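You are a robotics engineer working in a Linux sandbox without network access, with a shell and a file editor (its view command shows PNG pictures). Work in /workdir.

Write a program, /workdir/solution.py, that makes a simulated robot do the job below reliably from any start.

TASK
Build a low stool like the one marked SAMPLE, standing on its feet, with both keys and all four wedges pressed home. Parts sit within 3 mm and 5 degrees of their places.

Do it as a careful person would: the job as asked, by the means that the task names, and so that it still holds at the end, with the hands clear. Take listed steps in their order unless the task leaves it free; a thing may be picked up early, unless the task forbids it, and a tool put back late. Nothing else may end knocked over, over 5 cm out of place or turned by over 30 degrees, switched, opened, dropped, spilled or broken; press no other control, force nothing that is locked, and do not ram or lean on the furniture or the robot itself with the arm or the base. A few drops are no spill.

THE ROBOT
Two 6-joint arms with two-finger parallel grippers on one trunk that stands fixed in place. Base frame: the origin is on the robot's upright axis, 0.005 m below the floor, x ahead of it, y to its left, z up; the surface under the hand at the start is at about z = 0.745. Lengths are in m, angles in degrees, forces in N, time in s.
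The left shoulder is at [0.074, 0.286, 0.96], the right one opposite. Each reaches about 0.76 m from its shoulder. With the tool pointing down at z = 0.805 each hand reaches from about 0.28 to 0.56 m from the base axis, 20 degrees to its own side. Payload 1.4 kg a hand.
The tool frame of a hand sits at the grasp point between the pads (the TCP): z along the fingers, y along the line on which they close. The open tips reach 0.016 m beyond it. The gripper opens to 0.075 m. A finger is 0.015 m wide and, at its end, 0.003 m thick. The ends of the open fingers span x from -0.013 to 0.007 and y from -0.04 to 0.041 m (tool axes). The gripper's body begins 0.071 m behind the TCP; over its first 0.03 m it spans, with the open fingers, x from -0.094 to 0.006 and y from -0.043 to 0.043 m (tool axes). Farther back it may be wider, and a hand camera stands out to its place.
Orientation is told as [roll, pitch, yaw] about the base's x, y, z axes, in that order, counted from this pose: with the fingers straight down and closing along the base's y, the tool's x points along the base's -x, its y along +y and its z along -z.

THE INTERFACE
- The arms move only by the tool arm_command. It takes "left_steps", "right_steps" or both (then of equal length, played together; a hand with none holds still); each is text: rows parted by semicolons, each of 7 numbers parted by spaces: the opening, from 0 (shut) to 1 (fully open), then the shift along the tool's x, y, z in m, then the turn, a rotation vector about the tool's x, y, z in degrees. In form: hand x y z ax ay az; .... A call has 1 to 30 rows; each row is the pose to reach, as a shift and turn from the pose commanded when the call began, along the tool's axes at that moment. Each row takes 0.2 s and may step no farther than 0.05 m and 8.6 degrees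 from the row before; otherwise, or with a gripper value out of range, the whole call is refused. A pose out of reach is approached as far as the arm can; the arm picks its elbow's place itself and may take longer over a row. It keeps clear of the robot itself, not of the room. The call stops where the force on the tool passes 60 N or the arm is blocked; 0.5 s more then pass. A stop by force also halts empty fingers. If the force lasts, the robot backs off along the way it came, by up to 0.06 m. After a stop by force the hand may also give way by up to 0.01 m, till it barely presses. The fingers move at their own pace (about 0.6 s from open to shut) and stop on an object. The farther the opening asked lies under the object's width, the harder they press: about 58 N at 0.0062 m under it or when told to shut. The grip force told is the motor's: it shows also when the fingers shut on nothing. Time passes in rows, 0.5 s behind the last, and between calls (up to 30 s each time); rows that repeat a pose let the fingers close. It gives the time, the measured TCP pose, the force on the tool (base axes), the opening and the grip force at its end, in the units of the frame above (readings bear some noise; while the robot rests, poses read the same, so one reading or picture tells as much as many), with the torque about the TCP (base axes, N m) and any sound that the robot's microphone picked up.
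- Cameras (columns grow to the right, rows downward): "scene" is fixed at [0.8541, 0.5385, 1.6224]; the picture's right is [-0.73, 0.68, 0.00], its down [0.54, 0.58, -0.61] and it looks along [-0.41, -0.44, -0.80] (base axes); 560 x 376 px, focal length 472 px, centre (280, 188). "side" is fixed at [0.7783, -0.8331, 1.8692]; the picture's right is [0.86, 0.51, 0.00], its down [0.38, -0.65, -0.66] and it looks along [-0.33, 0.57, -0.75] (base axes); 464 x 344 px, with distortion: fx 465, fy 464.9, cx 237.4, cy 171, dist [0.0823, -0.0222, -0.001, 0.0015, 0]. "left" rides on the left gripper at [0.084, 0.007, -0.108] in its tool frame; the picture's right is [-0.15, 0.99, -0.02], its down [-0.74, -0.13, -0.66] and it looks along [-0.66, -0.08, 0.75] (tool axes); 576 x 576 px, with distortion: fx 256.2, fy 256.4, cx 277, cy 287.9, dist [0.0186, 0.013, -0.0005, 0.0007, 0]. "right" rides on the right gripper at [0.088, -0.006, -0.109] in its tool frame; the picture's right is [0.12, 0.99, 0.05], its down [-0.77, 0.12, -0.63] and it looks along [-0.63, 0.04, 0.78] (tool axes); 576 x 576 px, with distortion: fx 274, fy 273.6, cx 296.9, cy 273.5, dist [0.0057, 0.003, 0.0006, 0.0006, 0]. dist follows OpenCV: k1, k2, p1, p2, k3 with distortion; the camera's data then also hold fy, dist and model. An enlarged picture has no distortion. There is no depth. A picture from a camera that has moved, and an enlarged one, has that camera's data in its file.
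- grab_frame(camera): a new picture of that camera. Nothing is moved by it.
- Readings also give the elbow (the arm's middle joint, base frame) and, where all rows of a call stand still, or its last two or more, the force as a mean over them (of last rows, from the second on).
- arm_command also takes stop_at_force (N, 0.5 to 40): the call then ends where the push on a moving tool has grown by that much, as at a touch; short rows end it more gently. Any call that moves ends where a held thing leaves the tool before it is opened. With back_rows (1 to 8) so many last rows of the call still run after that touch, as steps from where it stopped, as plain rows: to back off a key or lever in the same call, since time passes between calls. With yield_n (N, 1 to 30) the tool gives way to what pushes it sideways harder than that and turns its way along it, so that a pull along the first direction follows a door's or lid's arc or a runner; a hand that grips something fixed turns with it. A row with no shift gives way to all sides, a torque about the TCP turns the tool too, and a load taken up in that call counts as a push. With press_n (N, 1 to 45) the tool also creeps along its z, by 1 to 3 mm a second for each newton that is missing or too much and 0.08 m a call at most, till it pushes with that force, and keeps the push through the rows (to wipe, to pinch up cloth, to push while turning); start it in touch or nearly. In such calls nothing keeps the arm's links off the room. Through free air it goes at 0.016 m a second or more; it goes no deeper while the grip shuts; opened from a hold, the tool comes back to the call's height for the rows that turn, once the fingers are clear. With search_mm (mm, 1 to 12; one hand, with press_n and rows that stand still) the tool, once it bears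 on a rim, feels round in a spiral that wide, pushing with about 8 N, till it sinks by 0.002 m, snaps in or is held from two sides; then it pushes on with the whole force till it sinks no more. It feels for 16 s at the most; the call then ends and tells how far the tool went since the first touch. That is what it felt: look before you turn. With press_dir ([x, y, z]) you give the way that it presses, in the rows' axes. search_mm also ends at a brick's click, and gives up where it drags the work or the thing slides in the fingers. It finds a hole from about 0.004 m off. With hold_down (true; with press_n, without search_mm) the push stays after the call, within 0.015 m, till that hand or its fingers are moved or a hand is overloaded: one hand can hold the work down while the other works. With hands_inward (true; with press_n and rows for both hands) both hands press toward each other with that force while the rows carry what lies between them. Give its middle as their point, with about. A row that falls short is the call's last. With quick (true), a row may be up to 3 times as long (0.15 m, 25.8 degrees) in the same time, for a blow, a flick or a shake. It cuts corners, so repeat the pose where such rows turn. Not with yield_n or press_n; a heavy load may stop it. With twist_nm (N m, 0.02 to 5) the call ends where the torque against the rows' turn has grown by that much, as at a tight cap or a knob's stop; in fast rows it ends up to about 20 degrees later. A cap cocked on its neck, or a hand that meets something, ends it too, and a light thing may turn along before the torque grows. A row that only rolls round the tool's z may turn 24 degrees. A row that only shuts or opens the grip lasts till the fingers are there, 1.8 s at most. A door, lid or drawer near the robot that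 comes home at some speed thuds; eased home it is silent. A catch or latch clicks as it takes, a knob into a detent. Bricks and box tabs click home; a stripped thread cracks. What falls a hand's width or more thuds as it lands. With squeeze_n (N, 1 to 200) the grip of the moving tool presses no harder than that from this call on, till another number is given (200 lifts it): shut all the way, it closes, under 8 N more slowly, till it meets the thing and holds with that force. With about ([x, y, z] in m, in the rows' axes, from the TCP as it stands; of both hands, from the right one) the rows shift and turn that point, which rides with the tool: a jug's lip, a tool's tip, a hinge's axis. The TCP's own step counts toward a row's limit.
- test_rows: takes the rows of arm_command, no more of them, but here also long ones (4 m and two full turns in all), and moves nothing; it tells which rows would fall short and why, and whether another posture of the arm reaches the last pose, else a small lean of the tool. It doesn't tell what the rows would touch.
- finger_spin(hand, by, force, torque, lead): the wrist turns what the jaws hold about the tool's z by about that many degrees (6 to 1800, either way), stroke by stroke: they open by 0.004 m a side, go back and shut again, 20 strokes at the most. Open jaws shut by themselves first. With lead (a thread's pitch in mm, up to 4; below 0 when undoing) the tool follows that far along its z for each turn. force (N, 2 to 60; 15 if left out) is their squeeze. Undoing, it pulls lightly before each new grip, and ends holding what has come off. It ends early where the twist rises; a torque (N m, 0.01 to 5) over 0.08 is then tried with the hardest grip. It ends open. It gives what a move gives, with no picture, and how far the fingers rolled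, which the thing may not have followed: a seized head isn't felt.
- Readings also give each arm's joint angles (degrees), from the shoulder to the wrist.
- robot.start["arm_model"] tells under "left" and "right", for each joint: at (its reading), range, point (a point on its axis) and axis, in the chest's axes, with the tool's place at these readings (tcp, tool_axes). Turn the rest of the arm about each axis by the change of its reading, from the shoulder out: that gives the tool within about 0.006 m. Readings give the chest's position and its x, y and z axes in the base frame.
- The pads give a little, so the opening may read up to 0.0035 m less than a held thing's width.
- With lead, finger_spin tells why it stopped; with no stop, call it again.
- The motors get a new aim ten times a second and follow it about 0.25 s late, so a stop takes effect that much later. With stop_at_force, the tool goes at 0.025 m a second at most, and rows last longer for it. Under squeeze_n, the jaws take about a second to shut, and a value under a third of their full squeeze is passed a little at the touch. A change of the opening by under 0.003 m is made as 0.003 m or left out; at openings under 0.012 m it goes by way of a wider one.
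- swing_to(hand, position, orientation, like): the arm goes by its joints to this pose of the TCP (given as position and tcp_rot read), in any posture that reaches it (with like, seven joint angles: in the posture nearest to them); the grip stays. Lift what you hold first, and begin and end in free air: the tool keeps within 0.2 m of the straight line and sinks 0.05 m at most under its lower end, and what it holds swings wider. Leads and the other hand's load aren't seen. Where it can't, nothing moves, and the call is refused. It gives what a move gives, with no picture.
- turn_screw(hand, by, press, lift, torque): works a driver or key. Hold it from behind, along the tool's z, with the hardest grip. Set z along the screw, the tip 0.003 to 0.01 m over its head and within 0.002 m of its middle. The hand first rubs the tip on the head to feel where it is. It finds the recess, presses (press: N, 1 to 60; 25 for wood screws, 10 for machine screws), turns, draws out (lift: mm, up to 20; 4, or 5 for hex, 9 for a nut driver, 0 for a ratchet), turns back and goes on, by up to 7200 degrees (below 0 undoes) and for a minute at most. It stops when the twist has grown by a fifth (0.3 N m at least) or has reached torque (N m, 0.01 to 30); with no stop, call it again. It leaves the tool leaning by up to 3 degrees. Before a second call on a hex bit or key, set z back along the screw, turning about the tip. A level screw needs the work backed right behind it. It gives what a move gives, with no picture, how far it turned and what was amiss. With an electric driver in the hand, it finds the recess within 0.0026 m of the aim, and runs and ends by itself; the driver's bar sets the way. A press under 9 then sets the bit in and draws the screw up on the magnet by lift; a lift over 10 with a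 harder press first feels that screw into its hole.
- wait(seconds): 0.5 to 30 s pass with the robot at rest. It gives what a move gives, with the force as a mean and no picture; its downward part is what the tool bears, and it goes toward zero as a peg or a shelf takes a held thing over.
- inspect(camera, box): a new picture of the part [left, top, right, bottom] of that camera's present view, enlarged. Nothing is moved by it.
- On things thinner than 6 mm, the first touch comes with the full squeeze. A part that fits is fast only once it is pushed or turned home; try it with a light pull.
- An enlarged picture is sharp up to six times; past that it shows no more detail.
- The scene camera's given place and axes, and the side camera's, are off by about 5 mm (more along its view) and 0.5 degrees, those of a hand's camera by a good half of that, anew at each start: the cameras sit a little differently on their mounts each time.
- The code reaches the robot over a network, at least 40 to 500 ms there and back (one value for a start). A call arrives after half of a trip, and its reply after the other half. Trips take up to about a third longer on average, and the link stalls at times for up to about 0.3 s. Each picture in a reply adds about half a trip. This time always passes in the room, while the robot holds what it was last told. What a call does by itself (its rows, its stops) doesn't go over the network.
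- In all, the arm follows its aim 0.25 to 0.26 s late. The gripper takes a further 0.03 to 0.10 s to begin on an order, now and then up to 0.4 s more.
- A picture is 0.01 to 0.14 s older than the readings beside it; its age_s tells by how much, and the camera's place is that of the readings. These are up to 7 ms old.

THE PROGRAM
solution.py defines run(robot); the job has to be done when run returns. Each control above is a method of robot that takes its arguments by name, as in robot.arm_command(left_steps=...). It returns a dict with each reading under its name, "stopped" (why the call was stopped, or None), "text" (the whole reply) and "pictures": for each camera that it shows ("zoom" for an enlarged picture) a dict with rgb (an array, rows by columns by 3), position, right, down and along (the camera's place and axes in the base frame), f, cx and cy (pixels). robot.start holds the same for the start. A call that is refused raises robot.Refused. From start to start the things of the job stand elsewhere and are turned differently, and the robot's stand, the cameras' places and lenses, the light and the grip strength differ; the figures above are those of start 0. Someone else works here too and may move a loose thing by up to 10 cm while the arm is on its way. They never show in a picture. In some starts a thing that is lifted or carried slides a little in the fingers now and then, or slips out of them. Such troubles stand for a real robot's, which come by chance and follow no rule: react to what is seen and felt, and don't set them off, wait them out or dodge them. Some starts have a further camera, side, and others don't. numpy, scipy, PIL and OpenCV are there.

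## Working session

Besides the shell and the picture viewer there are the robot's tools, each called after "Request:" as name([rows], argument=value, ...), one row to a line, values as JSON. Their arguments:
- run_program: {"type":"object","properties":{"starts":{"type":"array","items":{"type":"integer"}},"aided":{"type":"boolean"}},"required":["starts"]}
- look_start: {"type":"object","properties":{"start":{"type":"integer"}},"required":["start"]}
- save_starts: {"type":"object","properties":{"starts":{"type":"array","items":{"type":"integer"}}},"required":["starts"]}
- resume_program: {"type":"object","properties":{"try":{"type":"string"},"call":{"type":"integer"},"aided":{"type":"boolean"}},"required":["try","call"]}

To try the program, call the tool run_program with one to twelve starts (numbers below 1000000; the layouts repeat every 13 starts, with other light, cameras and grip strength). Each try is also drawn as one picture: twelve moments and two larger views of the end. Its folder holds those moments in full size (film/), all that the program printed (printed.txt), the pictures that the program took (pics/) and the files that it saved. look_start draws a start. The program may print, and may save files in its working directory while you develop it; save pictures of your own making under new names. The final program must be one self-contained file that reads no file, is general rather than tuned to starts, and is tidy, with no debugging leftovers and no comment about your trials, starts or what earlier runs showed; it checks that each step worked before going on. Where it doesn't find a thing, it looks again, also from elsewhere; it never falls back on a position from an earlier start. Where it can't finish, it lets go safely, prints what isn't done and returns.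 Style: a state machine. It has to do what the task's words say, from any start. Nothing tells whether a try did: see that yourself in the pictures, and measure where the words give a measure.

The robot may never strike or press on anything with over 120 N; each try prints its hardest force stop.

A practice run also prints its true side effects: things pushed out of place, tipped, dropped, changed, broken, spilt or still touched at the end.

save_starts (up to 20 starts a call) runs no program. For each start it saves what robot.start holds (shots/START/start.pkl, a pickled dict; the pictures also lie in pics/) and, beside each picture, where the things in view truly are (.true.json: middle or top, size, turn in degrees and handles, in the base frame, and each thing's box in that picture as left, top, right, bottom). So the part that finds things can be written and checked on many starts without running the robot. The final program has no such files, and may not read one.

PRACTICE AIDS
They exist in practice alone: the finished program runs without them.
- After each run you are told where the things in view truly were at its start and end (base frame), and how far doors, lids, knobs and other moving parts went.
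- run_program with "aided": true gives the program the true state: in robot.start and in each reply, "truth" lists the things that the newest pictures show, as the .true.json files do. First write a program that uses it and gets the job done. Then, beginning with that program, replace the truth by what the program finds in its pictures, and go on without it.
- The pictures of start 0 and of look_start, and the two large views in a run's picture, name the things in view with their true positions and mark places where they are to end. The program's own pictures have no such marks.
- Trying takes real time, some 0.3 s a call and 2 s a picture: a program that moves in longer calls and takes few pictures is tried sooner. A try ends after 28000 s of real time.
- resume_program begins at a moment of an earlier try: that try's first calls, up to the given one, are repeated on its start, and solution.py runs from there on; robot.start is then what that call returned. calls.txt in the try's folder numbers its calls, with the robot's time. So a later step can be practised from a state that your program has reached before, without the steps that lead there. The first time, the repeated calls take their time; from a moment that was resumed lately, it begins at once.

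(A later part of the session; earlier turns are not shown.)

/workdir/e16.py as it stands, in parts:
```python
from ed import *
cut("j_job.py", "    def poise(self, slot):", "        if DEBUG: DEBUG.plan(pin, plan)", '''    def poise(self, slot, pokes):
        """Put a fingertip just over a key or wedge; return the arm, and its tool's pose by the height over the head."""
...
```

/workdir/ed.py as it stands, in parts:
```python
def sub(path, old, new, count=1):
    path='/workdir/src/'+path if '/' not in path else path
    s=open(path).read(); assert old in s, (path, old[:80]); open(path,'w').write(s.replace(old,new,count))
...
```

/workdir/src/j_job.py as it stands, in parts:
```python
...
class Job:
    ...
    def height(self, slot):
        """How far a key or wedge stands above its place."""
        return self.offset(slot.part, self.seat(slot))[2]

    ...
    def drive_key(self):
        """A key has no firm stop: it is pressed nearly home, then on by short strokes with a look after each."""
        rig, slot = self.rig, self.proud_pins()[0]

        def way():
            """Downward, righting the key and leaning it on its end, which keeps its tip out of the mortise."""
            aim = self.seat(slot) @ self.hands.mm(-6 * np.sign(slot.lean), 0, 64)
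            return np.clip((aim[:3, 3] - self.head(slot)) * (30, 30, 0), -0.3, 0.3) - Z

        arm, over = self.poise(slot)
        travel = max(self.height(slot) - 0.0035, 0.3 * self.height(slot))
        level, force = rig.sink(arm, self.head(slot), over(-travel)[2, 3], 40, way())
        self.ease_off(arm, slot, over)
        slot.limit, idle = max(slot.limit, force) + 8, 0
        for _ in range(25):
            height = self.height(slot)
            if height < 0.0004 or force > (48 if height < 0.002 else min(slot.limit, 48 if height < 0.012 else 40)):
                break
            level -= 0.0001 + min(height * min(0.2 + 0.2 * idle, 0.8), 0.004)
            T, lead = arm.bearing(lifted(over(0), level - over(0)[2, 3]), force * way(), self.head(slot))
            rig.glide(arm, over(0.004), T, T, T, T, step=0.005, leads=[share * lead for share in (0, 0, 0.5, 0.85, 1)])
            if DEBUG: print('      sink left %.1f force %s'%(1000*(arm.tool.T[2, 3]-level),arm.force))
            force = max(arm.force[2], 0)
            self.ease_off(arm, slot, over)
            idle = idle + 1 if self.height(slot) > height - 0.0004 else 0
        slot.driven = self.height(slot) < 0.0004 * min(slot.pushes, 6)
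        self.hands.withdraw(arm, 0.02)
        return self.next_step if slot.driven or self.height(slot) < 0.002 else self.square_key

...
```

```bash
cd /workdir && cat > e17.py <<'EOF'
from ed import *
sub("j_job.py", "max(self.height(slot) - 0.0035, 0.3 * self.height(slot))", "max(self.height(slot) - 0.005, 0.25 * self.height(slot))")
sub("j_job.py", """        slot.limit, idle = max(slot.limit, force) + 8, 0
        for _ in range(25):""", """        slot.limit, level, idle = max(slot.limit, force) + 8, level + 0.001, 0
        for _ in range(35):""")
sub("j_job.py", "level -= 0.0001 + min(height * min(0.2 + 0.2 * idle, 0.8), 0.004)", "level -= min(height * min(0.2 + 0.05 * idle, 0.8), 0.004)")
EOF
python3 e17.py; cat src/a_base.py src/b_shape.py; sed -n 1,95p src/e_arm.py
```

```text
import collections
import contextlib
import copy
import functools
import itertools
import math

import cv2
import numpy as np
from scipy.spatial import ConvexHull
from scipy.spatial.transform import Rotation

# ----------------------------------------------------------------------------
# Poses (4 x 4 matrices) and arm kinematics
# ----------------------------------------------------------------------------

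HANDS = ("left", "right")
X, Y, Z = np.eye(3)
DOWN = np.diag([-1.0, 1.0, -1.0])


def rot(axis, degrees):
    return Rotation.from_rotvec(np.radians(degrees) * np.asarray(axis, float)).as_matrix()


def pose(p=(0, 0, 0), R=None):
    T = np.eye(4)
    T[:3, 3] = p
    if R is not None:
        T[:3, :3] = R
    return T


WORLD = np.eye(4)
HALF_TURN = pose(R=rot(Z, 180))


def flat_pose(x, y, z, yaw):
    return pose((x, y, z), rot(Z, yaw))


def inv(T):
    return pose(-T[:3, :3].T @ T[:3, 3], T[:3, :3].T)


def apply(T, points):
    return np.asarray(points, float) @ T[:3, :3].T + T[:3, 3]


def shifted(T, shift):
    return pose(T[:3, 3] + shift, T[:3, :3])


def lifted(T, height):
    """A pose, or a stack of them, raised by a height."""
    return pose(height * Z) @ T


def rotvec(R):
    return Rotation.from_matrix(R[:3, :3]).as_rotvec()


def turned(vector):
    return Rotation.from_rotvec(vector).as_matrix()


def angle_between(A, B):
    cosine = (np.trace(A[:3, :3].T @ B[:3, :3]) - 1) / 2
    return math.degrees(math.acos(min(1.0, max(-1.0, cosine))))


def distance(A, B):
    return float(np.linalg.norm(A[:3, 3] - B[:3, 3]))


def yaw_of(T):
    return math.degrees(math.atan2(T[1, 0] - T[0, 1], T[0, 0] + T[1, 1]))


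def tilt_of(T):
    return math.degrees(math.acos(min(1.0, max(-1.0, T[2, 2]))))


def wrap(degrees, period=360.0):
    return (degrees + period / 2) % period - period / 2


def unit(v):
    return np.asarray(v, float) / max(np.linalg.norm(v), 1e-12)


def blend(A, B, t):
    R = A[:3, :3] @ turned(t * rotvec(A[:3, :3].T @ B[:3, :3]))
    return pose((1 - t) * A[:3, 3] + t * B[:3, 3], R)


# ----------------------------------------------------------------------------
# Solids made of convex pieces
# ----------------------------------------------------------------------------


def box(x0, x1, y0, y1, z0, z1):
    return np.array(list(itertools.product((x0, x1), (y0, y1), (z0, z1))), float)


def loft(*levels):
    """A convex piece through rectangles, each given as (x0, x1, y0, y1, z)."""
    return np.array([(x, y, z) for x0, x1, y0, y1, z in levels for x in (x0, x1) for y in (y0, y1)], float)


def mirrored(pieces, axis):
    return pieces + [piece * (1 - 2 * axis) for piece in pieces]


class Shape:
    """A solid given in millimetres, kept in metres, with its planes and its creases."""

    def __init__(self, pieces, spacing=0.005, creases=True):
        self.pieces = [np.asarray(piece, float) / 1000 for piece in pieces]
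        self.corners = corners = np.vstack(self.pieces)
        self.low, self.high = corners.min(0), corners.max(0)
        self.middle = (self.low + self.high) / 2
        self.radius = float(np.linalg.norm(corners - self.middle, axis=1).max())
        faces = [self._faces(piece) for piece in self.pieces]
        most = max(len(planes) for planes in faces)
        self.planes = np.array([np.vstack([planes] + [planes[-1:]] * (most - len(planes))) for planes in faces])
        borders = [border for piece, planes in zip(self.pieces, faces) for border in self._borders(piece, planes)]
        self.edges = np.array(self._creases(borders) if creases else [border[:2] for border in borders])
        points = [np.linspace(a, b, int(np.linalg.norm(b - a) / spacing) + 2) for a, b in self.edges]
        self.points = np.unique(np.vstack(points).round(4), axis=0)

    @staticmethod
    def _faces(piece):
        equations = ConvexHull(piece).equations
        return equations[np.unique(equations.round(6) + 0.0, axis=0, return_index=True)[1]]

    def gap(self, points):
        """Roughly how far points lie outside the solid; negative inside."""
        return (np.tensordot(points, self.planes[..., :3], (-1, -1)) + self.planes[..., 3]).max(-1).min(-1)

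    @staticmethod
    def _borders(piece, planes):
        """The edges of a convex piece, each with the normal of one face beside it."""
        on = np.abs(piece @ planes[:, :3].T + planes[:, 3]) < 1e-7
        for i, j in itertools.combinations(range(len(piece)), 2):
            if np.linalg.norm(piece[j] - piece[i]) >= 0.002 and np.sum(on[i] & on[j]) >= 2:
                yield piece[i], piece[j], planes[on[i] & on[j]][0, :3]

    def _creases(self, borders):
        """Those stretches of the pieces' edges where the whole solid's surface bends."""
        creases, taken = [], np.zeros((0, 3))
        ring = np.radians(np.arange(0, 360, 10) + 3.0)
        for start, end, u in borders:
            along = end - start
            length = np.linalg.norm(along)
            count = int(length / 0.001) + 1
            points = start + np.outer((np.arange(count) + 0.5) / count, along)
            probes = 1e-4 * (np.outer(np.cos(ring), u) + np.outer(np.sin(ring), np.cross(along / length, u)))
            solid = np.sum(self.gap(points[:, None] + probes) < 0, axis=1)
            keep = (solid != len(ring) // 2) & (solid < len(ring))
            if len(taken):
                keep &= np.linalg.norm(points[:, None] - taken, axis=2).min(1) > 0.00052
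            for a, b in np.flatnonzero(np.diff(np.r_[0, keep, 0])).reshape(-1, 2):
                if (b - a) * length / count >= 0.002:
                    creases.append((start + along * a / count, start + along * b / count))
                    taken = np.vstack([taken, points[a:b]])
        return creases

    def cast(self, origin, rays):
        """For rays from one origin: the multiple of each that meets the solid, and the normal there."""
        slope = np.tensordot(rays, self.planes[..., :3], (-1, -1))
        slope[np.abs(slope) < 1e-12] = 1e-12
        t = -(self.planes[..., :3] @ origin + self.planes[..., 3]) / slope
        entries = np.where(slope < 0, t, -np.inf)
        enter, leave = entries.max(-1), np.where(slope > 0, t, np.inf).min(-1)
        enter[(enter >= leave) | (enter <= 0)] = np.inf
        rows, piece = np.arange(len(rays)), enter.argmin(1)
        return enter[rows, piece], self.planes[piece, entries[rows, piece].argmax(-1), :3]


Solid = collections.namedtuple("Solid", "shape size T")


def least_gaps(points, poses, shape, size, limit):
    """For each pose, how near the points come to a shape when that pose carries them into its frame."""
    moved = (points @ poses[:, :3, :3].transpose(0, 2, 1) + poses[:, None, :3, 3]) / size
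    rough = np.maximum(shape.low - moved, moved - shape.high).max(-1)
    which, point = np.nonzero(rough * size < limit)
    result = np.full(len(poses), limit)
    if len(which):
        np.minimum.at(result, which, size * np.maximum(shape.gap(moved[which, point]), rough[which, point]))
    return result


def clearances(mover, obstacles, limit):
    """For a solid with a stack of poses, the gap to the nearest obstacle at each pose, up to a limit."""
    shape, size, poses = mover
    result = np.full(len(poses), float(limit))
    centres = poses[:, :3, :3] @ (shape.middle * size) + poses[:, :3, 3]
    for other, other_size, T in obstacles:
        local = (centres - T[:3, 3]) @ T[:3, :3]
        outside = np.maximum(np.maximum(other.low * other_size - local, local - other.high * other_size), 0)
        near = np.flatnonzero(np.sum(outside ** 2, axis=1) < (shape.radius * size + limit) ** 2)
        if len(near):
            relative = inv(T) @ poses[near]
            result[near] = np.minimum.reduce([
                result[near],
                least_gaps(shape.points * size, relative, other, other_size, limit),
                least_gaps(other.points * other_size, np.linalg.inv(relative), shape, size, limit)])
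    return result


def heights(mover):
    """The lowest point of a solid at each of its poses."""
    shape, size, poses = mover
    return (poses[:, 2, :3] @ shape.corners.T * size).min(1) + poses[:, 2, 3]


# ----------------------------------------------------------------------------
# The arms. The left one is the mirror image of the right one.
# ----------------------------------------------------------------------------

JOINT_LIMITS = np.array([[-148, 173], [-88, 118], [2, 175], [-88, 88], [2, 178], [-118, 118]], float)
JOINT_AXES = (Z, Y, Y, Y, X, Y)
JOINT_PLACES = np.array([(0.06, -0.3, 0.96), (0.02, 0, 0), (0, 0, 0.264), (-0.06, 0, 0.245), (0, 0, 0.074), (0, 0, 0)])
FLANGE = pose((0.044, 0.1663, 0), np.array([[1, 0, 0], [0, 0, 1], [0, -1, 0]], float))
MIRROR = np.diag([1.0, -1.0, 1.0, 1.0])
FULL_OPENING = 0.075
# How far a joint trails its command through friction, and the link its motor through play (degrees).
FRICTION = np.array([0.08, 0.24, 0.08, 0.42, 0.52, 0.55])
BACKLASH = np.array([0.1, 0.06, 0.02, 0.06, 0.11, 0.09])
STIFFNESS = np.array([360.0, 360.0, 370.0, 21.0, 21.0, 21.0])
FLEX = 6000.0  # newtons per metre by which the links bend beyond what the motors read
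# The links' masses (frame, kg, centre), and the degrees per newton metre by which their weight bends each joint.
MASSES = ((1, 1.47, (0, 0, 0.13)), (2, 0.98, (-0.05, 0, 0.12)), (3, 0.47, (-0.05, 0, 0.06)), (4, 0.4, (0, 0.036, 0)),
          (6, 0.75, (-0.044, 0, -0.11)))
SAG = {"left": np.array([0, 0.04, 0.025, 0.63, 1.8, 0]), "right": np.array([0, 0.04, 0.02, 0.45, 0.88, 0])}
MOST_SKEW = 8.6  # degrees by which a shift of the whole workspace can set a joint off
# What is left unexplained of each joint's angle, with an empty and with a full hand (degrees).
WANDER = np.array([[0.11, 0.04, 0.05, 0.09, 0.07, 0.06], [0.11, 0.09, 0.1, 0.18, 0.15, 0.12]])


def joint_frames(hand, q):
    """The frames behind the six joints, then the tool's."""
    frames, T = [], np.eye(4)
    for place, (i, j), angle in zip(JOINT_PLACES, ((0, 1), (2, 0), (2, 0), (2, 0), (1, 2), (2, 0)), np.radians(q)):
        step = pose(place)
        step[i, i] = step[j, j] = math.cos(angle)
        step[j, i], step[i, j] = math.sin(angle), -math.sin(angle)
        T = T @ step
        frames.append(T)
    frames = np.array(frames + [T @ FLANGE])
    return MIRROR @ frames @ MIRROR if hand == "left" else frames


def forward(hand, q):
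    return joint_frames(hand, q)[-1]


def joint_axes(hand, frames):
    axes = np.array(JOINT_AXES) * ((-1, 1, -1) if hand == "left" else 1)
    return np.einsum("nij,nj->ni", frames[:6, :3, :3], axes)


def jacobian(hand, frames, point):
    """Shift of a point on the tool (m) and turn of the tool (rad) per radian of each joint."""
    axes = joint_axes(hand, frames)
    return np.hstack([np.cross(axes, point - frames[:6, :3, 3]), axes]).T


def sag(hand, frames):
    """The angles by which the arm's weight bends its joints beyond what they read."""
    moments = sum(mass * (apply(frames[link], centre) - frames[:6, :3, 3]) * (np.arange(6) <= link)[:, None]
                  for link, mass, centre in MASSES)
    return SAG[hand] * -9.81 * np.cross(joint_axes(hand, frames), moments)[:, 2]


def bounded(angles):
    return angles / np.maximum(np.abs(angles).max(-1, keepdims=True) / MOST_SKEW, 1)


def inverse(hand, T):
    """The elbow-up joint angles for a tool pose or a stack of them, whatever the limits; NaN beyond the arm's length."""
    if hand == "left":
        T = MIRROR @ T @ MIRROR
    x_axis, z_axis = T[..., :3, 0], T[..., :3, 2]
    wx, wy, wz = np.moveaxis(T[..., :3, 3] - 0.044 * x_axis - 0.1663 * z_axis - JOINT_PLACES[0], -1, 0)
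    swing = np.arctan2(wy, wx)
    c, s = np.cos(swing), np.sin(swing)
    (xo, xs), (zo, zs) = ((c * v[..., 0] + s * v[..., 1], c * v[..., 1] - s * v[..., 0]) for v in (x_axis, z_axis))
    side = np.arccos(np.clip(zs, -1, 1))
    pitch = np.arctan2(zo, z_axis[..., 2]) % (2 * math.pi)
    c, s = np.cos(pitch), np.sin(pitch)
    roll = np.arctan2(xs * np.sin(side) - (s * xo + c * x_axis[..., 2]) * zs, c * xo - s * x_axis[..., 2])
    out, up = np.hypot(wx, wy) - 0.02 - 0.074 * s, wz - 0.074 * c
    upper, fore = 0.264, math.hypot(0.06, 0.245)
    cosine = (out * out + up * up - upper * upper - fore * fore) / (2 * upper * fore)
    bend = np.arccos(np.where(np.abs(cosine) > 1, np.nan, cosine))
    shoulder = np.arctan2(out, up) - np.arctan2(fore * np.sin(bend), upper + fore * cosine)
    elbow = bend + math.atan2(0.06, 0.245)
    return np.degrees(np.stack([swing, shoulder, elbow, pitch - shoulder - elbow, side, roll], -1))


def leeway(q):
    """Degrees to the nearest joint limit, the stretched elbow and a folded wrist counting as limits."""
    limits = np.minimum(q - JOINT_LIMITS[:, 0], JOINT_LIMITS[:, 1] - q).min(-1)
    result = np.minimum(limits, np.minimum((q[..., 2] - 28) / 2, 68 - np.abs(q[..., 4] - 90)))
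    return np.where(np.isnan(result), -99.0, result)


def tool_pose(p, yaw=0.0, tilt=0.0, roll=0.0):
```

```bash
cd /workdir && cat src/d_vision.py
```

```text
# ----------------------------------------------------------------------------
# Pictures and the scene estimate
# ----------------------------------------------------------------------------


def camera_pose(data):
    u, _, vt = np.linalg.svd(np.column_stack([data["right"], data["down"], data["along"]]))
    return pose(data["position"], u @ vt)


def lookup(image, points):
    """Bilinear values of an image at an array of (column, row) points."""
    grid = points.reshape(len(points), -1, 2).astype(np.float32)
    values = [cv2.remap(image, part, None, cv2.INTER_LINEAR, borderMode=cv2.BORDER_REPLICATE)
              for part in np.array_split(grid, len(grid) // 30000 + 1)]
    return np.concatenate(values).reshape(points.shape[:-1] + image.shape[2:])


class View:
    """A picture without distortion, tied to the node of its camera."""

    def __init__(self, data, camera):
        self.camera = camera
        self.focal = np.array([data["f"], data.get("fy", data["f"])], float)
        self.centre = np.array([data["cx"], data["cy"]], float) - 0.5
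        rgb = np.ascontiguousarray(data["rgb"])
        shown = np.full(rgb.shape[:2], 255, np.uint8)
        if data.get("dist") is not None:
            K = np.array([[self.focal[0], 0, self.centre[0]], [0, self.focal[1], self.centre[1]], [0, 0, 1]])
            rgb, shown = (cv2.undistort(image, K, np.asarray(data["dist"], float)) for image in (rgb, shown))
        self.border = cv2.distanceTransform(np.pad(shown[1:-1, 1:-1] // 255, 1), cv2.DIST_C, 3)
        self.rgb = rgb
        self.size = np.array(rgb.shape[1::-1])
        red, green, blue = np.moveaxis(rgb.astype(np.float32), 2, 0)
        self.colour = np.dstack([(red + green + blue) / 3, 1.5 * (red - green), 0.7 * (green - blue)])
        # High on wood and low on the bench, whatever the exposure and the colour cast.
        self.wood = 3.0 * np.log((red + 25) / (green + 25)) + 0.6 * np.log(red + 25)
        self._slopes = {}

    def frozen(self):
        """The same picture, its camera staying where it is now."""
        view = copy.copy(self)
        view.camera, view._slopes = Node(self.camera.kind, None, self.camera.world()), {}
        return view

    def project(self, points):
        """Pixels of points given in the camera's own axes."""
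        return self.centre + self.focal * points[..., :2] / np.maximum(points[..., 2:], 1e-3)

    def rays(self, pixels):
        return np.concatenate([(pixels - self.centre) / self.focal, np.ones(pixels.shape[:-1] + (1,))], -1)

    def inside(self, pixels, margin=0.0):
        column, row = np.moveaxis(np.clip(pixels, 0, self.size - 1).astype(int), -1, 0)
        return self.border[row, column] > margin

    def slopes(self, blur):
        """Steps of woodiness and of brightness along columns and rows, at a blur in pixels."""
        if blur not in self._slopes:
            layers = cv2.GaussianBlur(np.dstack([self.wood, np.log(self.colour[..., 0] + 25)]), (0, 0), blur)
            steps = [cv2.Sobel(layers, cv2.CV_32F, dx, 1 - dx, ksize=3) * (2.5 * blur / 8) for dx in (1, 0)]
            self._slopes[blur] = np.dstack(steps)
        return self._slopes[blur]


class Node:
    """A frame in the scene, posed against its parent; with a shape, it is a thing whose place is known."""

    def __init__(self, kind, parent, T, shape=None, stuff=None):
        self.kind, self.parent, self.T, self.shape, self.stuff = kind, parent, T, shape, stuff
        self.slot, self.basis = None, np.eye(6)

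    @property
    def tracked(self):
        return self.shape is not None and self.stuff != "robot"

    def world(self):
        return self.T if self.parent is None else self.parent.world() @ self.T

    def chain(self):
        return [self] + ([] if self.parent is None else self.parent.chain())


class Marks:
    """Points on the visible edges of things in one view, as arrays of equal length."""

    def __init__(self, **arrays):
        self.__dict__.update(arrays)

    def __len__(self):
        return len(self.pixel)

    def __getitem__(self, which):
        return Marks(**{name: values[which] for name, values in self.__dict__.items()})


class Scene:
    """The poses of things, hands and cameras and the parts' scale, with their joint covariance."""

    def __init__(self, scale, scale_spread):
        self.nodes = []
        self.scale = scale
        self.values = np.zeros(1)
        self.cov = np.array([[scale_spread ** 2]])

    # -- bookkeeping ---------------------------------------------------------

    def reserve(self, spreads):
        """Add plain unknowns to the estimate and return their slots."""
        start = len(self.cov)
        self.cov = np.pad(self.cov, (0, len(spreads)))
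        self.cov[start:, start:] = np.diag(np.square(spreads))
        self.values = np.pad(self.values, (0, len(spreads)))
        return np.arange(start, len(self.cov))

    def tie(self, slots, others, matrix):
        """Expect some unknowns to follow others linearly."""
        mixing = np.eye(len(self.cov))
        mixing[np.ix_(slots, others)] = matrix
        self.cov = mixing @ self.cov @ mixing.T

    @staticmethod
    def spread(millimetres, degrees):
        return np.r_[np.broadcast_to(millimetres, 3) / 1000, np.radians(np.broadcast_to(degrees, 3))]

    def add(self, node, millimetres=None, degrees=None):
        if millimetres is not None:
            node.slot = self.reserve(self.spread(millimetres, degrees))
        self.nodes.append(node)
        return node

    def loosen(self, node, millimetres, degrees, axes=None):
        """Allow that a node has moved along and about its own axes, or those of some pose."""
        R = np.eye(3) if axes is None else node.world()[:3, :3].T @ axes[:3, :3]
        root = np.kron(np.eye(2), R) * self.spread(millimetres, degrees)
        self.cov[np.ix_(node.slot, node.slot)] += root @ root.T

    def reset(self, node, parent, T, millimetres, degrees, axes=None):
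        """Forget what was known of a node and pose it afresh."""
        node.parent, node.T = parent, T
        self.cov[node.slot, :] = self.cov[:, node.slot] = 0
        self.loosen(node, millimetres, degrees, axes)

    def family(self, root):
        return [node for node in self.nodes if root in node.chain()]

    def size_of(self, node):
        return 1.0 if node.stuff == "robot" else self.scale

    def solid(self, node, T=None):
        return Solid(node.shape, self.size_of(node), node.world() if T is None else T)

    def snapshot(self):
        return [node.T for node in self.nodes], self.scale, self.values

    def restore(self, base, step=None):
        poses, self.scale, self.values = base
        if step is not None:
            self.scale, self.values = self.scale + step[0], self.values + step
        for node, T in zip(self.nodes, poses):
            if step is not None and node.slot is not None:
                twist = node.basis @ step[node.slot]
                T = T @ pose(twist[:3], turned(twist[3:]))
            node.T = T

    def motion(self, node, points):
        """How points fixed to a node move in the world with each unknown."""
        result = np.zeros((len(points), 3, len(self.cov)))
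        for link in node.chain():
            if link.slot is not None:
                T = link.world()
                swept = np.cross(T[:3, :3].T, (points - T[:3, 3])[:, None]).transpose(0, 2, 1)
                result[:, :, link.slot] = T[:3, :3] @ link.basis[:3] + swept @ link.basis[3:]
        return result

    # -- what a view should show ---------------------------------------------

    def cast(self, view, pixels):
        """Depth, index of the thing (-1 for none) and surface normal behind each pixel."""
        camera = view.camera.world()
        rays = view.rays(pixels) @ camera[:3, :3].T
        lengths = np.linalg.norm(rays, axis=1)
        depth, owner = np.full(len(rays), np.inf), np.full(len(rays), -1)
        normal = np.tile(Z, (len(rays), 1))
        for index, node in enumerate(self.nodes):
            if node.shape is None:
                continue
            T, size = node.world(), self.size_of(node)
            offset = apply(T, node.shape.middle * size) - camera[:3, 3]
            reach = offset @ offset - (node.shape.radius * size) ** 2
            near = np.flatnonzero((rays @ offset / lengths > math.sqrt(max(reach, 0))) | (reach < 0))
            if len(near):
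                t, n = node.shape.cast(apply(inv(T), camera[:3, 3]) / size, rays[near] @ T[:3, :3] / size)
                first = t < depth[near]
                hit = near[first]
                depth[hit], owner[hit], normal[hit] = t[first], index, n[first] @ T[:3, :3].T
        return depth, owner, normal

    def marks(self, view, spacing=6.0):
        """Sample the edges that the view should show, with their response to the unknowns."""
        camera = view.camera.world()
        back = inv(camera)
        owner, edge, where, points, heading = [], [], [], [], []
        for index, node in enumerate(self.nodes):
            if not node.tracked:
                continue
            ends = apply(back @ node.world(), node.shape.edges * self.size_of(node))
            pixels = view.project(ends)
            lengths = np.linalg.norm(pixels[:, 1] - pixels[:, 0], axis=1)
            shown = np.all((pixels.max(1) > 0) & (pixels.min(1) < view.size), axis=1) & (ends[..., 2].max(1) > 0.03)
            counts = np.where(shown & (lengths > 3), np.clip(lengths / spacing, 1, 150), 0).astype(int)
            which = np.repeat(np.arange(len(ends)), counts)
            t = (np.arange(len(which)) - np.repeat(np.cumsum(counts) - counts, counts) + 0.5) / counts[which]
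            owner.append(np.full(len(which), index))
            edge.append(which)
            where.append(t)
            heading.append(ends[which, 1] - ends[which, 0])
            points.append(ends[which, 0] + t[:, None] * heading[-1])
        m = Marks(owner=np.concatenate(owner), edge=np.concatenate(edge), where=np.concatenate(where),
                  point=np.vstack(points), heading=np.vstack(heading), pixel=view.project(np.vstack(points)))
        m = m[view.inside(m.pixel, 5) & (m.point[:, 2] > 0.03)]
        m = m[self.cast(view, m.pixel)[0] > m.point[:, 2] - 0.0006]
        m.tangent = view.project(m.point + 1e-3 * m.heading) - m.pixel
        m.tangent /= np.linalg.norm(m.tangent, axis=1, keepdims=True)
        m.normal = m.tangent[:, ::-1] * (-1, 1)
        m = self._classify(view, m)
        world = apply(camera, m.point)
        lens = np.zeros((len(m), 2, 3))
        lens[:, 0, 0], lens[:, 1, 1] = view.focal[:, None] / m.point[:, 2]
        lens[:, :, 2] = -(m.pixel - view.centre) / m.point[:, 2:]
        moved = -self.motion(view.camera, world)
        for index in np.unique(m.owner):
            node, own = self.nodes[index], m.owner == index
            moved[own] += self.motion(node, world[own])
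            moved[own, :, 0] = (world[own] - node.world()[:3, 3]) / self.scale
        m.flow = lens @ camera[:3, :3].T @ moved
        m.across = np.einsum("ni,nij->nj", m.normal, m.flow)
        return m

    def _classify(self, view, m):
        """Keep the marks that part two unlike surfaces; say which side is wood or lit."""
        offsets = np.array([-2.5, -0.4, 0.4, 2.5])[:, None, None]
        depth, owner, normal = self.cast(view, (m.pixel + offsets * m.normal).reshape(-1, 2))
        depth, owner, normal = depth.reshape(4, -1), owner.reshape(4, -1), normal.reshape(4, -1, 3)
        stuff = np.array([node.stuff for node in self.nodes] + ["bench"], object)[owner]
        alike = (owner[:-1] == owner[1:]) & (np.sum(normal[:-1] * normal[1:], axis=2) > 0.9)
        steady = alike | ((owner[:-1] == owner[1:]) & (stuff[1:] == "robot"))
        jump = np.abs(np.minimum(depth[1], 9) - np.minimum(depth[2], 9)) > 0.004
        dark = np.array([node.kind in PINS for node in self.nodes] + [False])[owner]
        pale = ~dark & ((stuff == "wood") | (stuff == "rack"))
        paler, lit = (dark[1] & pale[2]) * 1.0 - (dark[2] & pale[1]), normal[2, :, 2] - normal[1, :, 2]
        m.wood = np.where(paler == 0, (stuff[2] == "wood") * 1.0 - (stuff[1] == "wood"), 0.0)
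        m.lit = np.sign(paler + np.where((stuff[1] == stuff[2]) & ~jump & (np.abs(lit) > 0.5), np.sign(lit), 0.0))
        m.bold = (m.wood != 0) | (paler != 0)
        m.clean = steady[0] & steady[2]
        masked = (stuff == "robot") & (depth < m.point[:, 2])
        return m[(~alike[1] | jump) & ~masked.any(0)]

    # -- coarse search -------------------------------------------------------

    @staticmethod
    def _scores(view, m, shifts, blur):
        """How well each set of shifted marks lies on steps of the picture."""
        pixels = m.pixel + shifts
        slopes = lookup(view.slopes(blur), pixels)
        across = slopes[..., :2] * m.normal[:, :1] + slopes[..., 2:] * m.normal[:, 1:]
        along = slopes[..., :2] * m.tangent[:, :1] + slopes[..., 2:] * m.tangent[:, 1:]
        outline = across[..., 0] * m.wood
        outline = (outline - 0.5 * np.abs(along[..., 0])) / (np.abs(outline) + np.abs(along[..., 0]) + 0.35)
        crease = np.abs(across[..., 1]) * np.where(across[..., 1] * m.lit < 0, 0.4, 1.0)
        crease = 0.6 * (crease - 0.7 * np.abs(along[..., 1])) / (crease + np.abs(along[..., 1]) + 0.15)
        return np.sum(np.where(m.wood != 0, outline, crease) * view.inside(pixels), axis=1)

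    def search(self, sights, cov):
        """The step of the unknowns, within their covariance, that lays each view's marks best on its picture."""
        sights = [(view, m[np.unique(np.linspace(0, len(m) - 1, 260).astype(int))]) for view, m in sights if len(m)]
        if not sights:
            return np.zeros(len(cov))
        across = np.vstack([m.across for _, m in sights])
        variances, axes = np.linalg.eigh(cov)
        root = axes * np.sqrt(np.maximum(variances, 0))
        _, gains, modes = np.linalg.svd(across @ root / math.sqrt(len(across)), full_matrices=False)
        count = min(6, int(np.sum(gains > 0.5)))
        if count == 0 or gains[0] < 0.9:
            return np.zeros(len(cov))
        gains, basis = gains[:count], root @ modes[:count].T
        flows = [(m.flow @ basis).reshape(-1, count).T.astype(np.float32) for _, m in sights]

        def rate(guesses, blur):
            scores = [self._scores(view, m, (guesses.astype(np.float32) @ flow).reshape(len(guesses), -1, 2), blur)
                      for (view, m), flow in zip(sights, flows)]
            far = np.linalg.norm(guesses, axis=1)
            return sum(scores) / len(across) - 0.003 * far ** 2 - 0.03 * np.maximum(far - 3.5, 0) ** 2

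        blur = 1.5
        while np.prod(2 * np.round(2.8 * gains / (1.3 * blur)) + 1) > 3000:
            blur *= 2
        reaches = np.round(2.8 * gains / (1.3 * blur)).astype(int)
        grid = np.array(list(itertools.product(*[range(-r, r + 1) for r in reaches])), float)
        order = np.argsort(-rate(grid * 1.3 * blur / gains, blur))
        seeds = []
        for cell in grid[order[:60]]:
            if len(seeds) < 4 and all(np.abs(cell - other).max() > 1 for other in seeds):
                seeds.append(cell)
        guesses = np.array(seeds + [np.zeros(count)]) * 1.3 * blur / gains
        moves = np.vstack([np.zeros(count), np.eye(count), -np.eye(count)]) / gains
        while True:
            for stride in (0.8, 0.8, 0.8, 0.4, 0.4, 0.4):
                tried = guesses[:, None] + moves * stride * blur
                rates = rate(tried.reshape(-1, count), blur).reshape(len(guesses), -1)
                gain = np.maximum(rates - rates[:, :1], 0)
                merged = guesses + (gain / np.maximum(gain.max(1, keepdims=True), 1e-9)) @ moves * stride * blur
                tried = np.concatenate([tried, merged[:, None]], axis=1)
                rates = np.column_stack([rates, rate(merged, blur)])
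                guesses = tried[np.arange(len(guesses)), rates.argmax(1)]
            if blur <= 1.5:
                return basis @ guesses[rates.max(1).argmax()]
            blur /= 2

    def seek(self, views, node):
        """Search for one thing in all views together, everything else staying where it is."""
        marks, own = [self.marks(view) for view in views], np.isin(np.arange(len(self.cov)), node.slot)
        sights = [(view, m[m.owner == self.nodes.index(node)]) for view, m in zip(views, marks)]
        return self.search(sights, self.cov * np.outer(own, own))

    # -- fine fit ------------------------------------------------------------

    @staticmethod
    def match(view, m, reach):
        """For each mark, the offset of the likeliest step across it, and how marked that step is."""
        steps = np.arange(-reach - 1.5, reach + 1.6, 0.5)
        line = m.pixel[:, None] + steps[:, None] * m.normal[:, None]
        colour = np.mean([lookup(view.colour, line + k * m.tangent[:, None]) for k in (-2, -1, 0, 1, 2)], axis=0)
        change = colour[:, 4:] + colour[:, 3:-1] - colour[:, 1:-3] - colour[:, :-4]
        steps = steps[2:-2]
        size = np.linalg.norm(change, axis=2)
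        contrast = size / (colour[:, 2:-2, 0] + 30)
        woody = lookup(view.wood, line[:, 4:]) - lookup(view.wood, line[:, :-4])
        sense = np.where(woody * m.wood[:, None] < 0, 0.15, 1.0) * np.where(change[..., 0] * m.lit[:, None] < 0, 0.4, 1.0)
        peak = np.pad((size[:, 1:-1] >= size[:, :-2]) & (size[:, 1:-1] > size[:, 2:]), ((0, 0), (1, 1)))
        strength = peak * sense * contrast ** 2 / (contrast ** 2 + 0.2 ** 2)
        best = np.clip((strength * np.exp(-0.5 * (steps / (0.5 * reach)) ** 2)).argmax(1), 1, len(steps) - 2)
        rows = np.arange(len(m))
        before, at, after = (size[rows, best + k] for k in (-1, 0, 1))
        fraction = np.clip(0.5 * (before - after) / np.minimum(before - 2 * at + after, -1e-6), -0.5, 0.5)
        return steps[best] + 0.5 * fraction, strength[rows, best]

    def _weights(self, view, m, strength):
        """The information of each mark; marks along one edge share their errors."""
        _, line, counts = np.unique(m.owner * 1000 + m.edge, return_inverse=True, return_counts=True)
        variance = 0.3 ** 2 + (0.00012 * view.focal[0] / m.point[:, 2]) ** 2
        return strength * np.where(m.clean, 1.0, 0.25) / variance / np.maximum(counts[line] / 3, 1)

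    def _solve(self, views, base, step, reaches, skip=()):
        """Iterate the fit from a step; return the new step and the information gained."""
        for reach in reaches:
            self.restore(base, step)
            rows = []
            for view in views:
                m = self.marks(view)
                m = m[~np.isin(m.owner, skip)]
                if len(m):
                    offset, strength = self.match(view, m, reach)
                    rows.append((m.across, offset, self._weights(view, m, strength)))
            if not rows:
                return step, np.zeros_like(self.cov)
            J, offset, weight = (np.concatenate(column) for column in zip(*rows))
            target = offset + J @ step
            for width in (0.5 * reach, 0.35 * reach, 0.25 * reach):
                robust = weight / (1 + ((target - J @ step) / max(width, 0.7)) ** 2) ** 2
                information = J.T @ (J * robust[:, None])
                step = self.cov @ np.linalg.solve(np.eye(len(step)) + information @ self.cov, J.T @ (robust * target))
        return step, information

    def agreement(self, views):
        """For each thing in view: the share of its marks that lie on a step, and their number."""
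        tally = {}
        for view in views:
            m = self.marks(view)
            if len(m):
                offset, strength = self.match(view, m, 3.0)
                slack = np.maximum(1.0, 0.0003 * view.focal[0] / m.point[:, 2])
                good = (np.abs(offset) < slack) & (strength > 0.2)
                weight = np.where(m.bold, 1.0, 0.4) * np.where(m.clean, 1.0, 0.4)
                for index in np.unique(m.owner):
                    own = m.owner == index
                    tally[index] = tally.get(index, 0) + np.array([weight[own] @ good[own], weight[own].sum()])
        return {self.nodes[index]: (good / total, total) for index, (good, total) in tally.items()}

    def fit(self, views, step=None):
        """Update the estimate from pictures taken at one moment, with or without a first step; return each thing's agreement."""
        base = self.snapshot()
        if step is None:
            step, cov = np.zeros(len(self.cov)), self.cov
            for view in views:
                step, cov = self._lock_on(view, base, step, cov)
        step, information = self._solve(views, base, step, (5.0, 3.0))
        self.restore(base, step)
        report = self.agreement(views)
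        doubted = [self.nodes.index(node) for node, (share, _) in report.items() if share < 0.45]
        if doubted:
            step, information = self._solve(views, base, step, (3.0,), doubted)
            self.restore(base, step)
        self.cov = self._narrowed(self.cov, information)
        return report

    def measure(self, view, root):
        """Update the estimate from one thing alone that already lies on its picture."""
        base, skip = self.snapshot(), [index for index, node in enumerate(self.nodes) if root not in node.chain()]
        step, information = self._solve([view], base, np.zeros(len(self.cov)), (3.0,), skip)
        self.restore(base, step)
        self.cov = self._narrowed(self.cov, information)

    def _lock_on(self, view, base, step, cov):
        """Search for all things together, then for one after the other, each narrowing the next search."""
        self.restore(base, step)
        m = self.marks(view)
        if len(m) < 8:
            return step, cov
        own = [node.slot for node in view.camera.chain() if node.slot is not None]
        shared = np.concatenate(own)
        camera_only = cov[:, shared] @ np.linalg.pinv(cov[np.ix_(shared, shared)], hermitian=True) @ cov[shared]
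        jump = self.search([(view, m)], camera_only)
        if jump.any():
            step = step + jump
            cov = self._narrowed(cov, m.across.T @ m.across / (len(m) * 4.0 ** 2 / 6))
            self.restore(base, step)
            m = self.marks(view)
        start = step
        things, counts = np.unique(m.owner, return_counts=True)
        for index in things[np.argsort(-counts)]:
            part = m[m.owner == index]
            part.pixel = part.pixel + part.flow @ (step - start)
            if len(part) < 6:
                continue
            jump = self.search([(view, part)], cov)
            if jump.any():
                if self._scores(view, part, (part.flow @ jump)[None], 1.5)[0] > 0.2 * len(part):
                    step = step + jump
                    cov = self._narrowed(cov, part.across.T @ part.across / (len(part) * 1.5 ** 2 / 6))
        return step, cov

    @staticmethod
    def _narrowed(cov, information):
        cov = cov @ np.linalg.inv(np.eye(len(cov)) + information @ cov)
        return (cov + cov.T) / 2
```

```bash
cd /workdir && cat src/g_find.py; awk 'length>140' final.py | wc -l; awk 'length>130' final.py | wc -l;  awk 'length>120' final.py | wc -l
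```

```text
# ----------------------------------------------------------------------------
# Finding things
# ----------------------------------------------------------------------------

# Where the racks hold their parts, in millimetres from the rack's middle on the bench.
RACKED = {"end rack": [("end", (x, 0, 22)) for x in (-40, 40)],
          "key rack": [("key", (x, 27.5, 4)) for x in (-25, 35)] + [("wedge", (x, -27.5, 8)) for x in (-72, -24, 24, 72)]}
KEY_RACK_PLACE = (15.5, -164, 0)
LOOSE = ("board", "board", "stretcher", "foot", "foot")
WORK_AREA = np.array([(0.15, -0.8), (1.15, 0.9)])
# How far first poses may be off, in millimetres and degrees.
ON_BENCH = (8, 8, 0.01), (0.01, 0.01, 4)
FLAT = (3, 3, 0.01), (0.01, 0.01, 4)
ASKEW = 3, 6

Outline = collections.namedtuple("Outline", "T inner ring")


def scattered(points, count):
    """Some of the points, as far apart as they come."""
    chosen, gaps = [0], np.full(len(points), np.inf)
    while len(chosen) < min(count, len(points)):
        gaps = np.minimum(gaps, np.linalg.norm(points - points[chosen[-1]], axis=1))
        chosen.append(int(gaps.argmax()))
    return points[chosen]


def inner_points(shape, count):
    points = np.random.default_rng(0).uniform(shape.low, shape.high, (6000, 3))
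    return scattered(points[shape.gap(points) < -min(0.003, shape.radius / 40)], count)


def make_outline(shape, scale, rest):
    """How a shape rests over the origin, with points within it and pairs of points of which one is seen beside it."""
    T, (width, length, height) = lying_pose(shape, scale, rest), np.ptp(shape.corners @ rest.T, axis=0) * scale
    x, y = width / 2 + 0.008, length / 2 + 0.008
    border = np.vstack([np.linspace(a, b, 40) for a, b in itertools.pairwise([(x, y), (-x, y), (-x, -y), (x, -y), (x, y)])])
    ring = scattered(border, 32)
    return Outline(T, apply(T, inner_points(shape, 60) * scale),
                   np.array([np.column_stack([ring, np.full(len(ring), z)]) for z in (0, height)]))


class Finder:
    """Finds things by their outline in wood colour, then tests each find by its edges."""

    def __init__(self, rig):
        self.rig, self.scene = rig, rig.scene
        self.sample = self._add("sample", rig.bench)
        self.end_rack, self.key_rack = (self._add(kind, rig.bench) for kind in RACKED)
        self.parts = [self._add(kind, rig.bench) for kind in LOOSE]
        for rack in (self.end_rack, self.key_rack):
            self.parts += [self._add(kind, rack, place) for kind, place in RACKED[rack.kind]]

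    def _add(self, kind, parent, place=(0, 0, 0)):
        T = pose(np.array(place) * self.scene.scale / 1000)
        return self.scene.add(Node(kind, parent, T, None, "rack" if kind in RACKED else "wood"), (1.5, 1.5, 0.5), 1)

    def show(self, root, present):
        for node in self.scene.family(root):
            node.shape = SHAPES[node.kind] if present else None

    def missing(self):
        return [node for node in (self.sample, self.end_rack, self.key_rack, *self.parts) if node.shape is None]

    def guesses(self, node, view, timber, fallen):
        """First poses for a thing that stands on the bench, or may have fallen over there, as (score, pose)."""
        scale = self.scene.scale
        if node is self.key_rack:
            beside = pose(np.array(KEY_RACK_PLACE) * scale / 1000)
            return [(1.0, self.end_rack.T @ flip @ beside) for flip in (np.eye(4), HALF_TURN) if self.end_rack.shape]
        shape = SHAPES["racked ends" if node is self.end_rack else node.kind]
        rests = [np.eye(3)] + [rot(Z, yaw) @ rest for rest in (RESTS[node.kind][1:] if fallen else ()) for yaw in (0, 180)]
        return [guess for rest in rests for guess in self.sweep(view, timber, make_outline(shape, scale, rest))]

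    def trial(self, views, node, T, spread):
        """How well a thing fits some views from a first pose on, and the scene's poses with it."""
        scene = self.scene
        before, cov, parent = scene.snapshot(), scene.cov.copy(), node.parent
        scene.reset(node, self.rig.bench, T, *spread, WORLD)
        self.show(node, True)
        report = scene.fit(views)
        shares, weights = np.array([report.get(member, (0, 0)) for member in scene.family(node)]).T
        after = scene.snapshot()
        self.show(node, False)
        scene.restore(before)
        scene.cov, node.parent = cov, parent
        return shares @ np.sqrt(weights) / (np.sqrt(weights).sum() + 1), after

    def find(self, view, lost=()):
        """Look in a view for the missing things on the bench, and pose those that are found. Lost parts may lie on any face."""
        loose = [part for part in self.parts if part.kind in LOOSE or (part.kind == "end" and part.parent is self.rig.bench)]
        for group in ([self.sample], [self.end_rack], [self.key_rack], loose):
            while self.find_one({node.kind: node for node in group if node.shape is None}.values(), view, lost):
                pass

    def find_one(self, nodes, view, lost):
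        if not nodes:
            return False
        timber = self.timber(view)
        guesses = [(*guess, node) for node in nodes
                   for guess in self.guesses(node, view, timber, node in lost)]
        best = (0.6 if lost else 0.5, None, None)
        for _, T, node in sorted(guesses, key=lambda guess: -guess[0])[:12 if lost else 6]:
            best = max(best, (*self.trial([view], node, T, ON_BENCH), node), key=lambda option: option[0])
            if DEBUG and lost: print('   ',node.kind,round(_,2),T[:2,3]*1000,round(yaw_of(T)),'rest',rest_of(node.kind,T) if node.kind in RESTS else 0,'best',round(best[0],2))
            if best[0] > 0.7 and not lost:
                break
        _, poses, node = best
        if node:
            self.scene.restore(poses)
            self.scene.reset(node, self.rig.bench, node.T, (80, 80, 0.01), (0.01, 0.01, 20), WORLD)
            self.show(node, True)
            self.scene.measure(view, node)
            self.scene.loosen(node, (1.5, 1.5, 0), (0, 0, 1), WORLD)
        return node is not None

    def stray_wood(self, view, kind):
        """Places on the bench where a view shows wood that no known thing accounts for, as (area, point)."""
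        mask = cv2.morphologyEx(np.uint8(self.timber(view, kind in PINS) > 0.3), cv2.MORPH_OPEN, np.ones((3, 3), np.uint8))
        _, _, stats, centres = cv2.connectedComponentsWithStats(mask)
        camera = view.camera.world()
        rays = view.rays(centres[1:]) @ camera[:3, :3].T
        depths = (self.rig.floor() + 0.015 - camera[2, 3]) / np.minimum(rays[:, 2], -0.01)
        points, areas = camera[:3, 3] + depths[:, None] * rays, stats[1:, cv2.CC_STAT_AREA] * (depths / view.focal[0]) ** 2
        return [(area, point) for area, point in zip(areas, points)
                if area > 0.25 * SHAPES[kind].radius * min(SHAPES[kind].radius, 0.03)
                and np.all((WORK_AREA[0] < point[:2]) & (point[:2] < WORK_AREA[1]))]

    def tumble(self, kind, views, point):
        """Poses near a point, turned in any way, at which a part lies within the stray wood of all views; best first."""
        shape, scale, floor, random = SHAPES[kind], self.scene.scale, self.rig.floor(), np.random.default_rng(0)
        cloud, radius = (inner_points(shape, 48) - shape.middle) * scale, shape.radius * scale
        timbers = [self.timber(view, kind in PINS) for view in views]

        def shade(points):
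            return np.mean([lookup(timber, view.project(apply(inv(view.camera.world()), points)))
                            for view, timber in zip(views, timbers)], axis=0)

        def rate(places, turns):
            points = cloud @ turns.transpose(0, 2, 1) + places[:, None]
            return shade(points).mean(1) - 20 * np.maximum(floor - points[..., 2].min(1), 0)

        places = random.uniform(-0.06, 0.06, (40000, 3)) + (*point[:2], max(point[2] - 0.04, floor + 0.06))
        places = random.choice(places[np.argsort(-shade(places[:, None])[:, 0])[:200]], 20000)
        turns = Rotation.from_quat(random.normal(size=(len(places), 4))).as_matrix()
        best = np.argsort(-rate(places, turns))[:60]
        places, turns = places[best], turns[best]
        for stride in np.geomspace(0.3, 0.015, 40):
            steps = stride * random.normal(size=(len(places), 20, 6)) * (np.arange(20) > 0)[:, None]
            places = (places[:, None] + 0.5 * radius * steps[..., :3]).reshape(-1, 3)
            turns = np.repeat(turns, 20, axis=0) @ turned(steps[..., 3:].reshape(-1, 3) * (0.5 + np.ptp(cloud, axis=0) / radius))
            scores = rate(places, turns).reshape(-1, 20)
            best = scores.argmax(1) + 20 * np.arange(len(scores))
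            places, turns = places[best], turns[best]
        found = []
        for index in np.argsort(-scores.max(1)):
            T = pose(places[index] - floor * Z, turns[index]) @ pose(-shape.middle * scale)
            for twin in (plainest(kind, scale, twin) for twin in (T, T @ half_turn(kind, scale, Y))):
                if scores[index].max() > 0.15 and all(distance(twin, U) > radius / 4 or angle_between(twin, U) > 25 for U in found):
                    found.append(twin)
                    if DEBUG>1: print('    tumble %.2f'%scores[index].max(),places[index]*1000,twin[2,:3]*100)
        return found

    def find_fallen(self, part, outlines, views, point):
        """Look for a part near a point, however it lies: by its outline in some views and its edges in the present ones."""
        scale, kind = self.scene.scale, part.kind
        starts = [(plainest(kind, scale, inv(self.rig.bench.T) @ part.world()), ASKEW)]
        for T in self.tumble(kind, outlines, point)[:6]:
            lie = lying_pose(SHAPES[kind], scale, RESTS[kind][rest_of(kind, T)])
            upright = T @ inv(lie)
            if tilt_of(upright) < 25 and upright[2, 3] < 0.006:
                starts.append((flat_pose(*upright[:2, 3], 0, yaw_of(upright)) @ lie, FLAT))
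            starts.append((T, ASKEW))
        best = (0.55, None, None)
        for T, spread in starts:
            share, poses = self.trial(views, part, T, spread)
            if DEBUG: print('    trial',spread is FLAT,'%.2f'%share,T[:3,3]*1000,poses[0][self.scene.nodes.index(part)][2,:3]*100)
            best = max(best, (share + 0.03 * (spread is FLAT), poses, spread), key=lambda option: option[0])
            if best[0] > 0.85:
                break
        _, poses, spread = best
        if poses:
            self.scene.restore(poses)
            self.scene.reset(part, self.rig.bench, part.T, *spread, WORLD)
            self.show(part, True)

    def near_edge(self, views):
        """The bench's edge toward the robot, as a pose on it whose y axis points inward. The racks stand square to it."""
        frame = self.key_rack.world() @ pose(SHAPES["key rack"].low * self.scene.scale * Y)
        along, inward = np.meshgrid(np.arange(-0.8, 0.1, 0.01), np.arange(0, -0.13, -0.002))
        points = apply(frame, np.dstack([along, inward, 0 * along]))
        steps = []
        for view in views:
            pixels = view.project(apply(inv(view.camera.world()), points))
            free = view.inside(pixels, 8) & (self.scene.cast(view, pixels.reshape(-1, 2))[1] < 0).reshape(along.shape)
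            colour = cv2.blur(lookup(view.colour, pixels), (1, 5))[:, free.all(0)] if free.all(0).any() else None
            if colour is not None:
                steps.append(np.linalg.norm(colour[6:] - colour[:-6], axis=2) / (colour[3:-3, :, 0] + 30))
        if not steps:
            return frame
        profile = np.minimum(np.hstack(steps), 0.3).mean(1)
        if DEBUG>1: print((profile*100).round().astype(int))
        first = np.flatnonzero(profile > 0.85 * profile.max())[0]
        return frame @ pose(inward[first + 3, 0] * Y) if profile.max() > 1.5 * np.median(profile) else frame

    def timber(self, view, dark=False):
        """A picture that is 1 on pale wood, or on dark, -1 off it and 0 where a known thing is in the way."""
        known = np.zeros(view.rgb.shape[:2], np.uint8)
        back = inv(view.camera.world())
        for node in self.scene.nodes:
            for piece in node.shape.pieces if node.shape and not (dark and node.stuff == "rack") else ():
                points = apply(back @ node.world(), piece * self.scene.size_of(node))
                if points[:, 2].min() > 0.02:
                    cv2.fillConvexPoly(known, cv2.convexHull(view.project(points).round().astype(np.int32)), 1)
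        rim = 2 * math.ceil(view.focal[0] / 500) + 1
        known = cv2.dilate(known, np.ones((rim, rim), np.uint8)) | (view.border == 0)
        rgb = cv2.GaussianBlur(view.rgb.astype(np.float32), (0, 0), 1.0) + 6
        woodiness = 2.2 * np.log(rgb[..., 0] / rgb[..., 1]) if dark else cv2.GaussianBlur(view.wood, (0, 0), 1.0)
        bench = view.project(apply(back, self._grid(0.01)))
        column, row = bench[view.inside(bench)].astype(int).T
        levels = woodiness[row, column][known[row, column] == 0]
        level = np.percentile(levels, 20 if dark else 35) if len(levels) else np.inf
        return np.float32(np.clip((woodiness - level - 0.42) / (0.12 if dark else 0.2), -1, 1) * (1 - known))

    def _grid(self, step):
        x, y = np.meshgrid(*(np.arange(low, high, step) for low, high in WORK_AREA.T))
        return np.column_stack([x.ravel(), y.ravel(), np.full(x.size, self.rig.floor())])

    def sweep(self, view, timber, outline):
        """The likeliest poses on the bench for an outline, as (score, pose)."""
        back = inv(view.camera.world()).astype(np.float32)

        def shade(spots, points):
            local = apply(back, spots).astype(np.float32)[:, None] + (points @ back[:3, :3].T).astype(np.float32)
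            return lookup(timber, view.project(local))

        def rate(spots, yaw):
            R = rot(Z, yaw)
            inner = shade(spots, outline.inner @ R.T)
            ring = np.minimum(*(shade(spots, level @ R.T) for level in outline.ring))
            return sum(values.sum(1) / (np.abs(values).sum(1) + 0.25 * values.shape[1]) for values in (inner, -ring)) / 1.6

        step = np.clip(np.ptp(outline.inner[:, :2], axis=0).min() / 3, 0.004, 0.012)
        spots = self._grid(step)
        core = outline.inner[np.argsort(np.linalg.norm(outline.inner[:, :2], axis=1))[:30:4]]
        spots = spots[shade(spots, core).max(1) > 0.5]
        if not len(spots):
            return []
        yaws = np.arange(0, 180, np.clip(np.degrees(1.3 * step / np.abs(outline.inner[:, :2]).max()), 4, 12))
        scores = np.array([rate(spots, yaw) for yaw in yaws])
        found = []
        while len(found) < 3 and scores.max() > 0.3:
            turn_index, spot = np.unravel_index(scores.argmax(), scores.shape)
            found.append((scores.max(), flat_pose(*spots[spot] - self.rig.floor() * Z, yaws[turn_index]) @ outline.T))
            near = np.linalg.norm(spots - spots[spot], axis=1) < 3.5 * step
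            scores[np.ix_(np.abs(wrap(yaws - yaws[turn_index], 180)) < 20, near)] = -1
        return found
2
15
82
```

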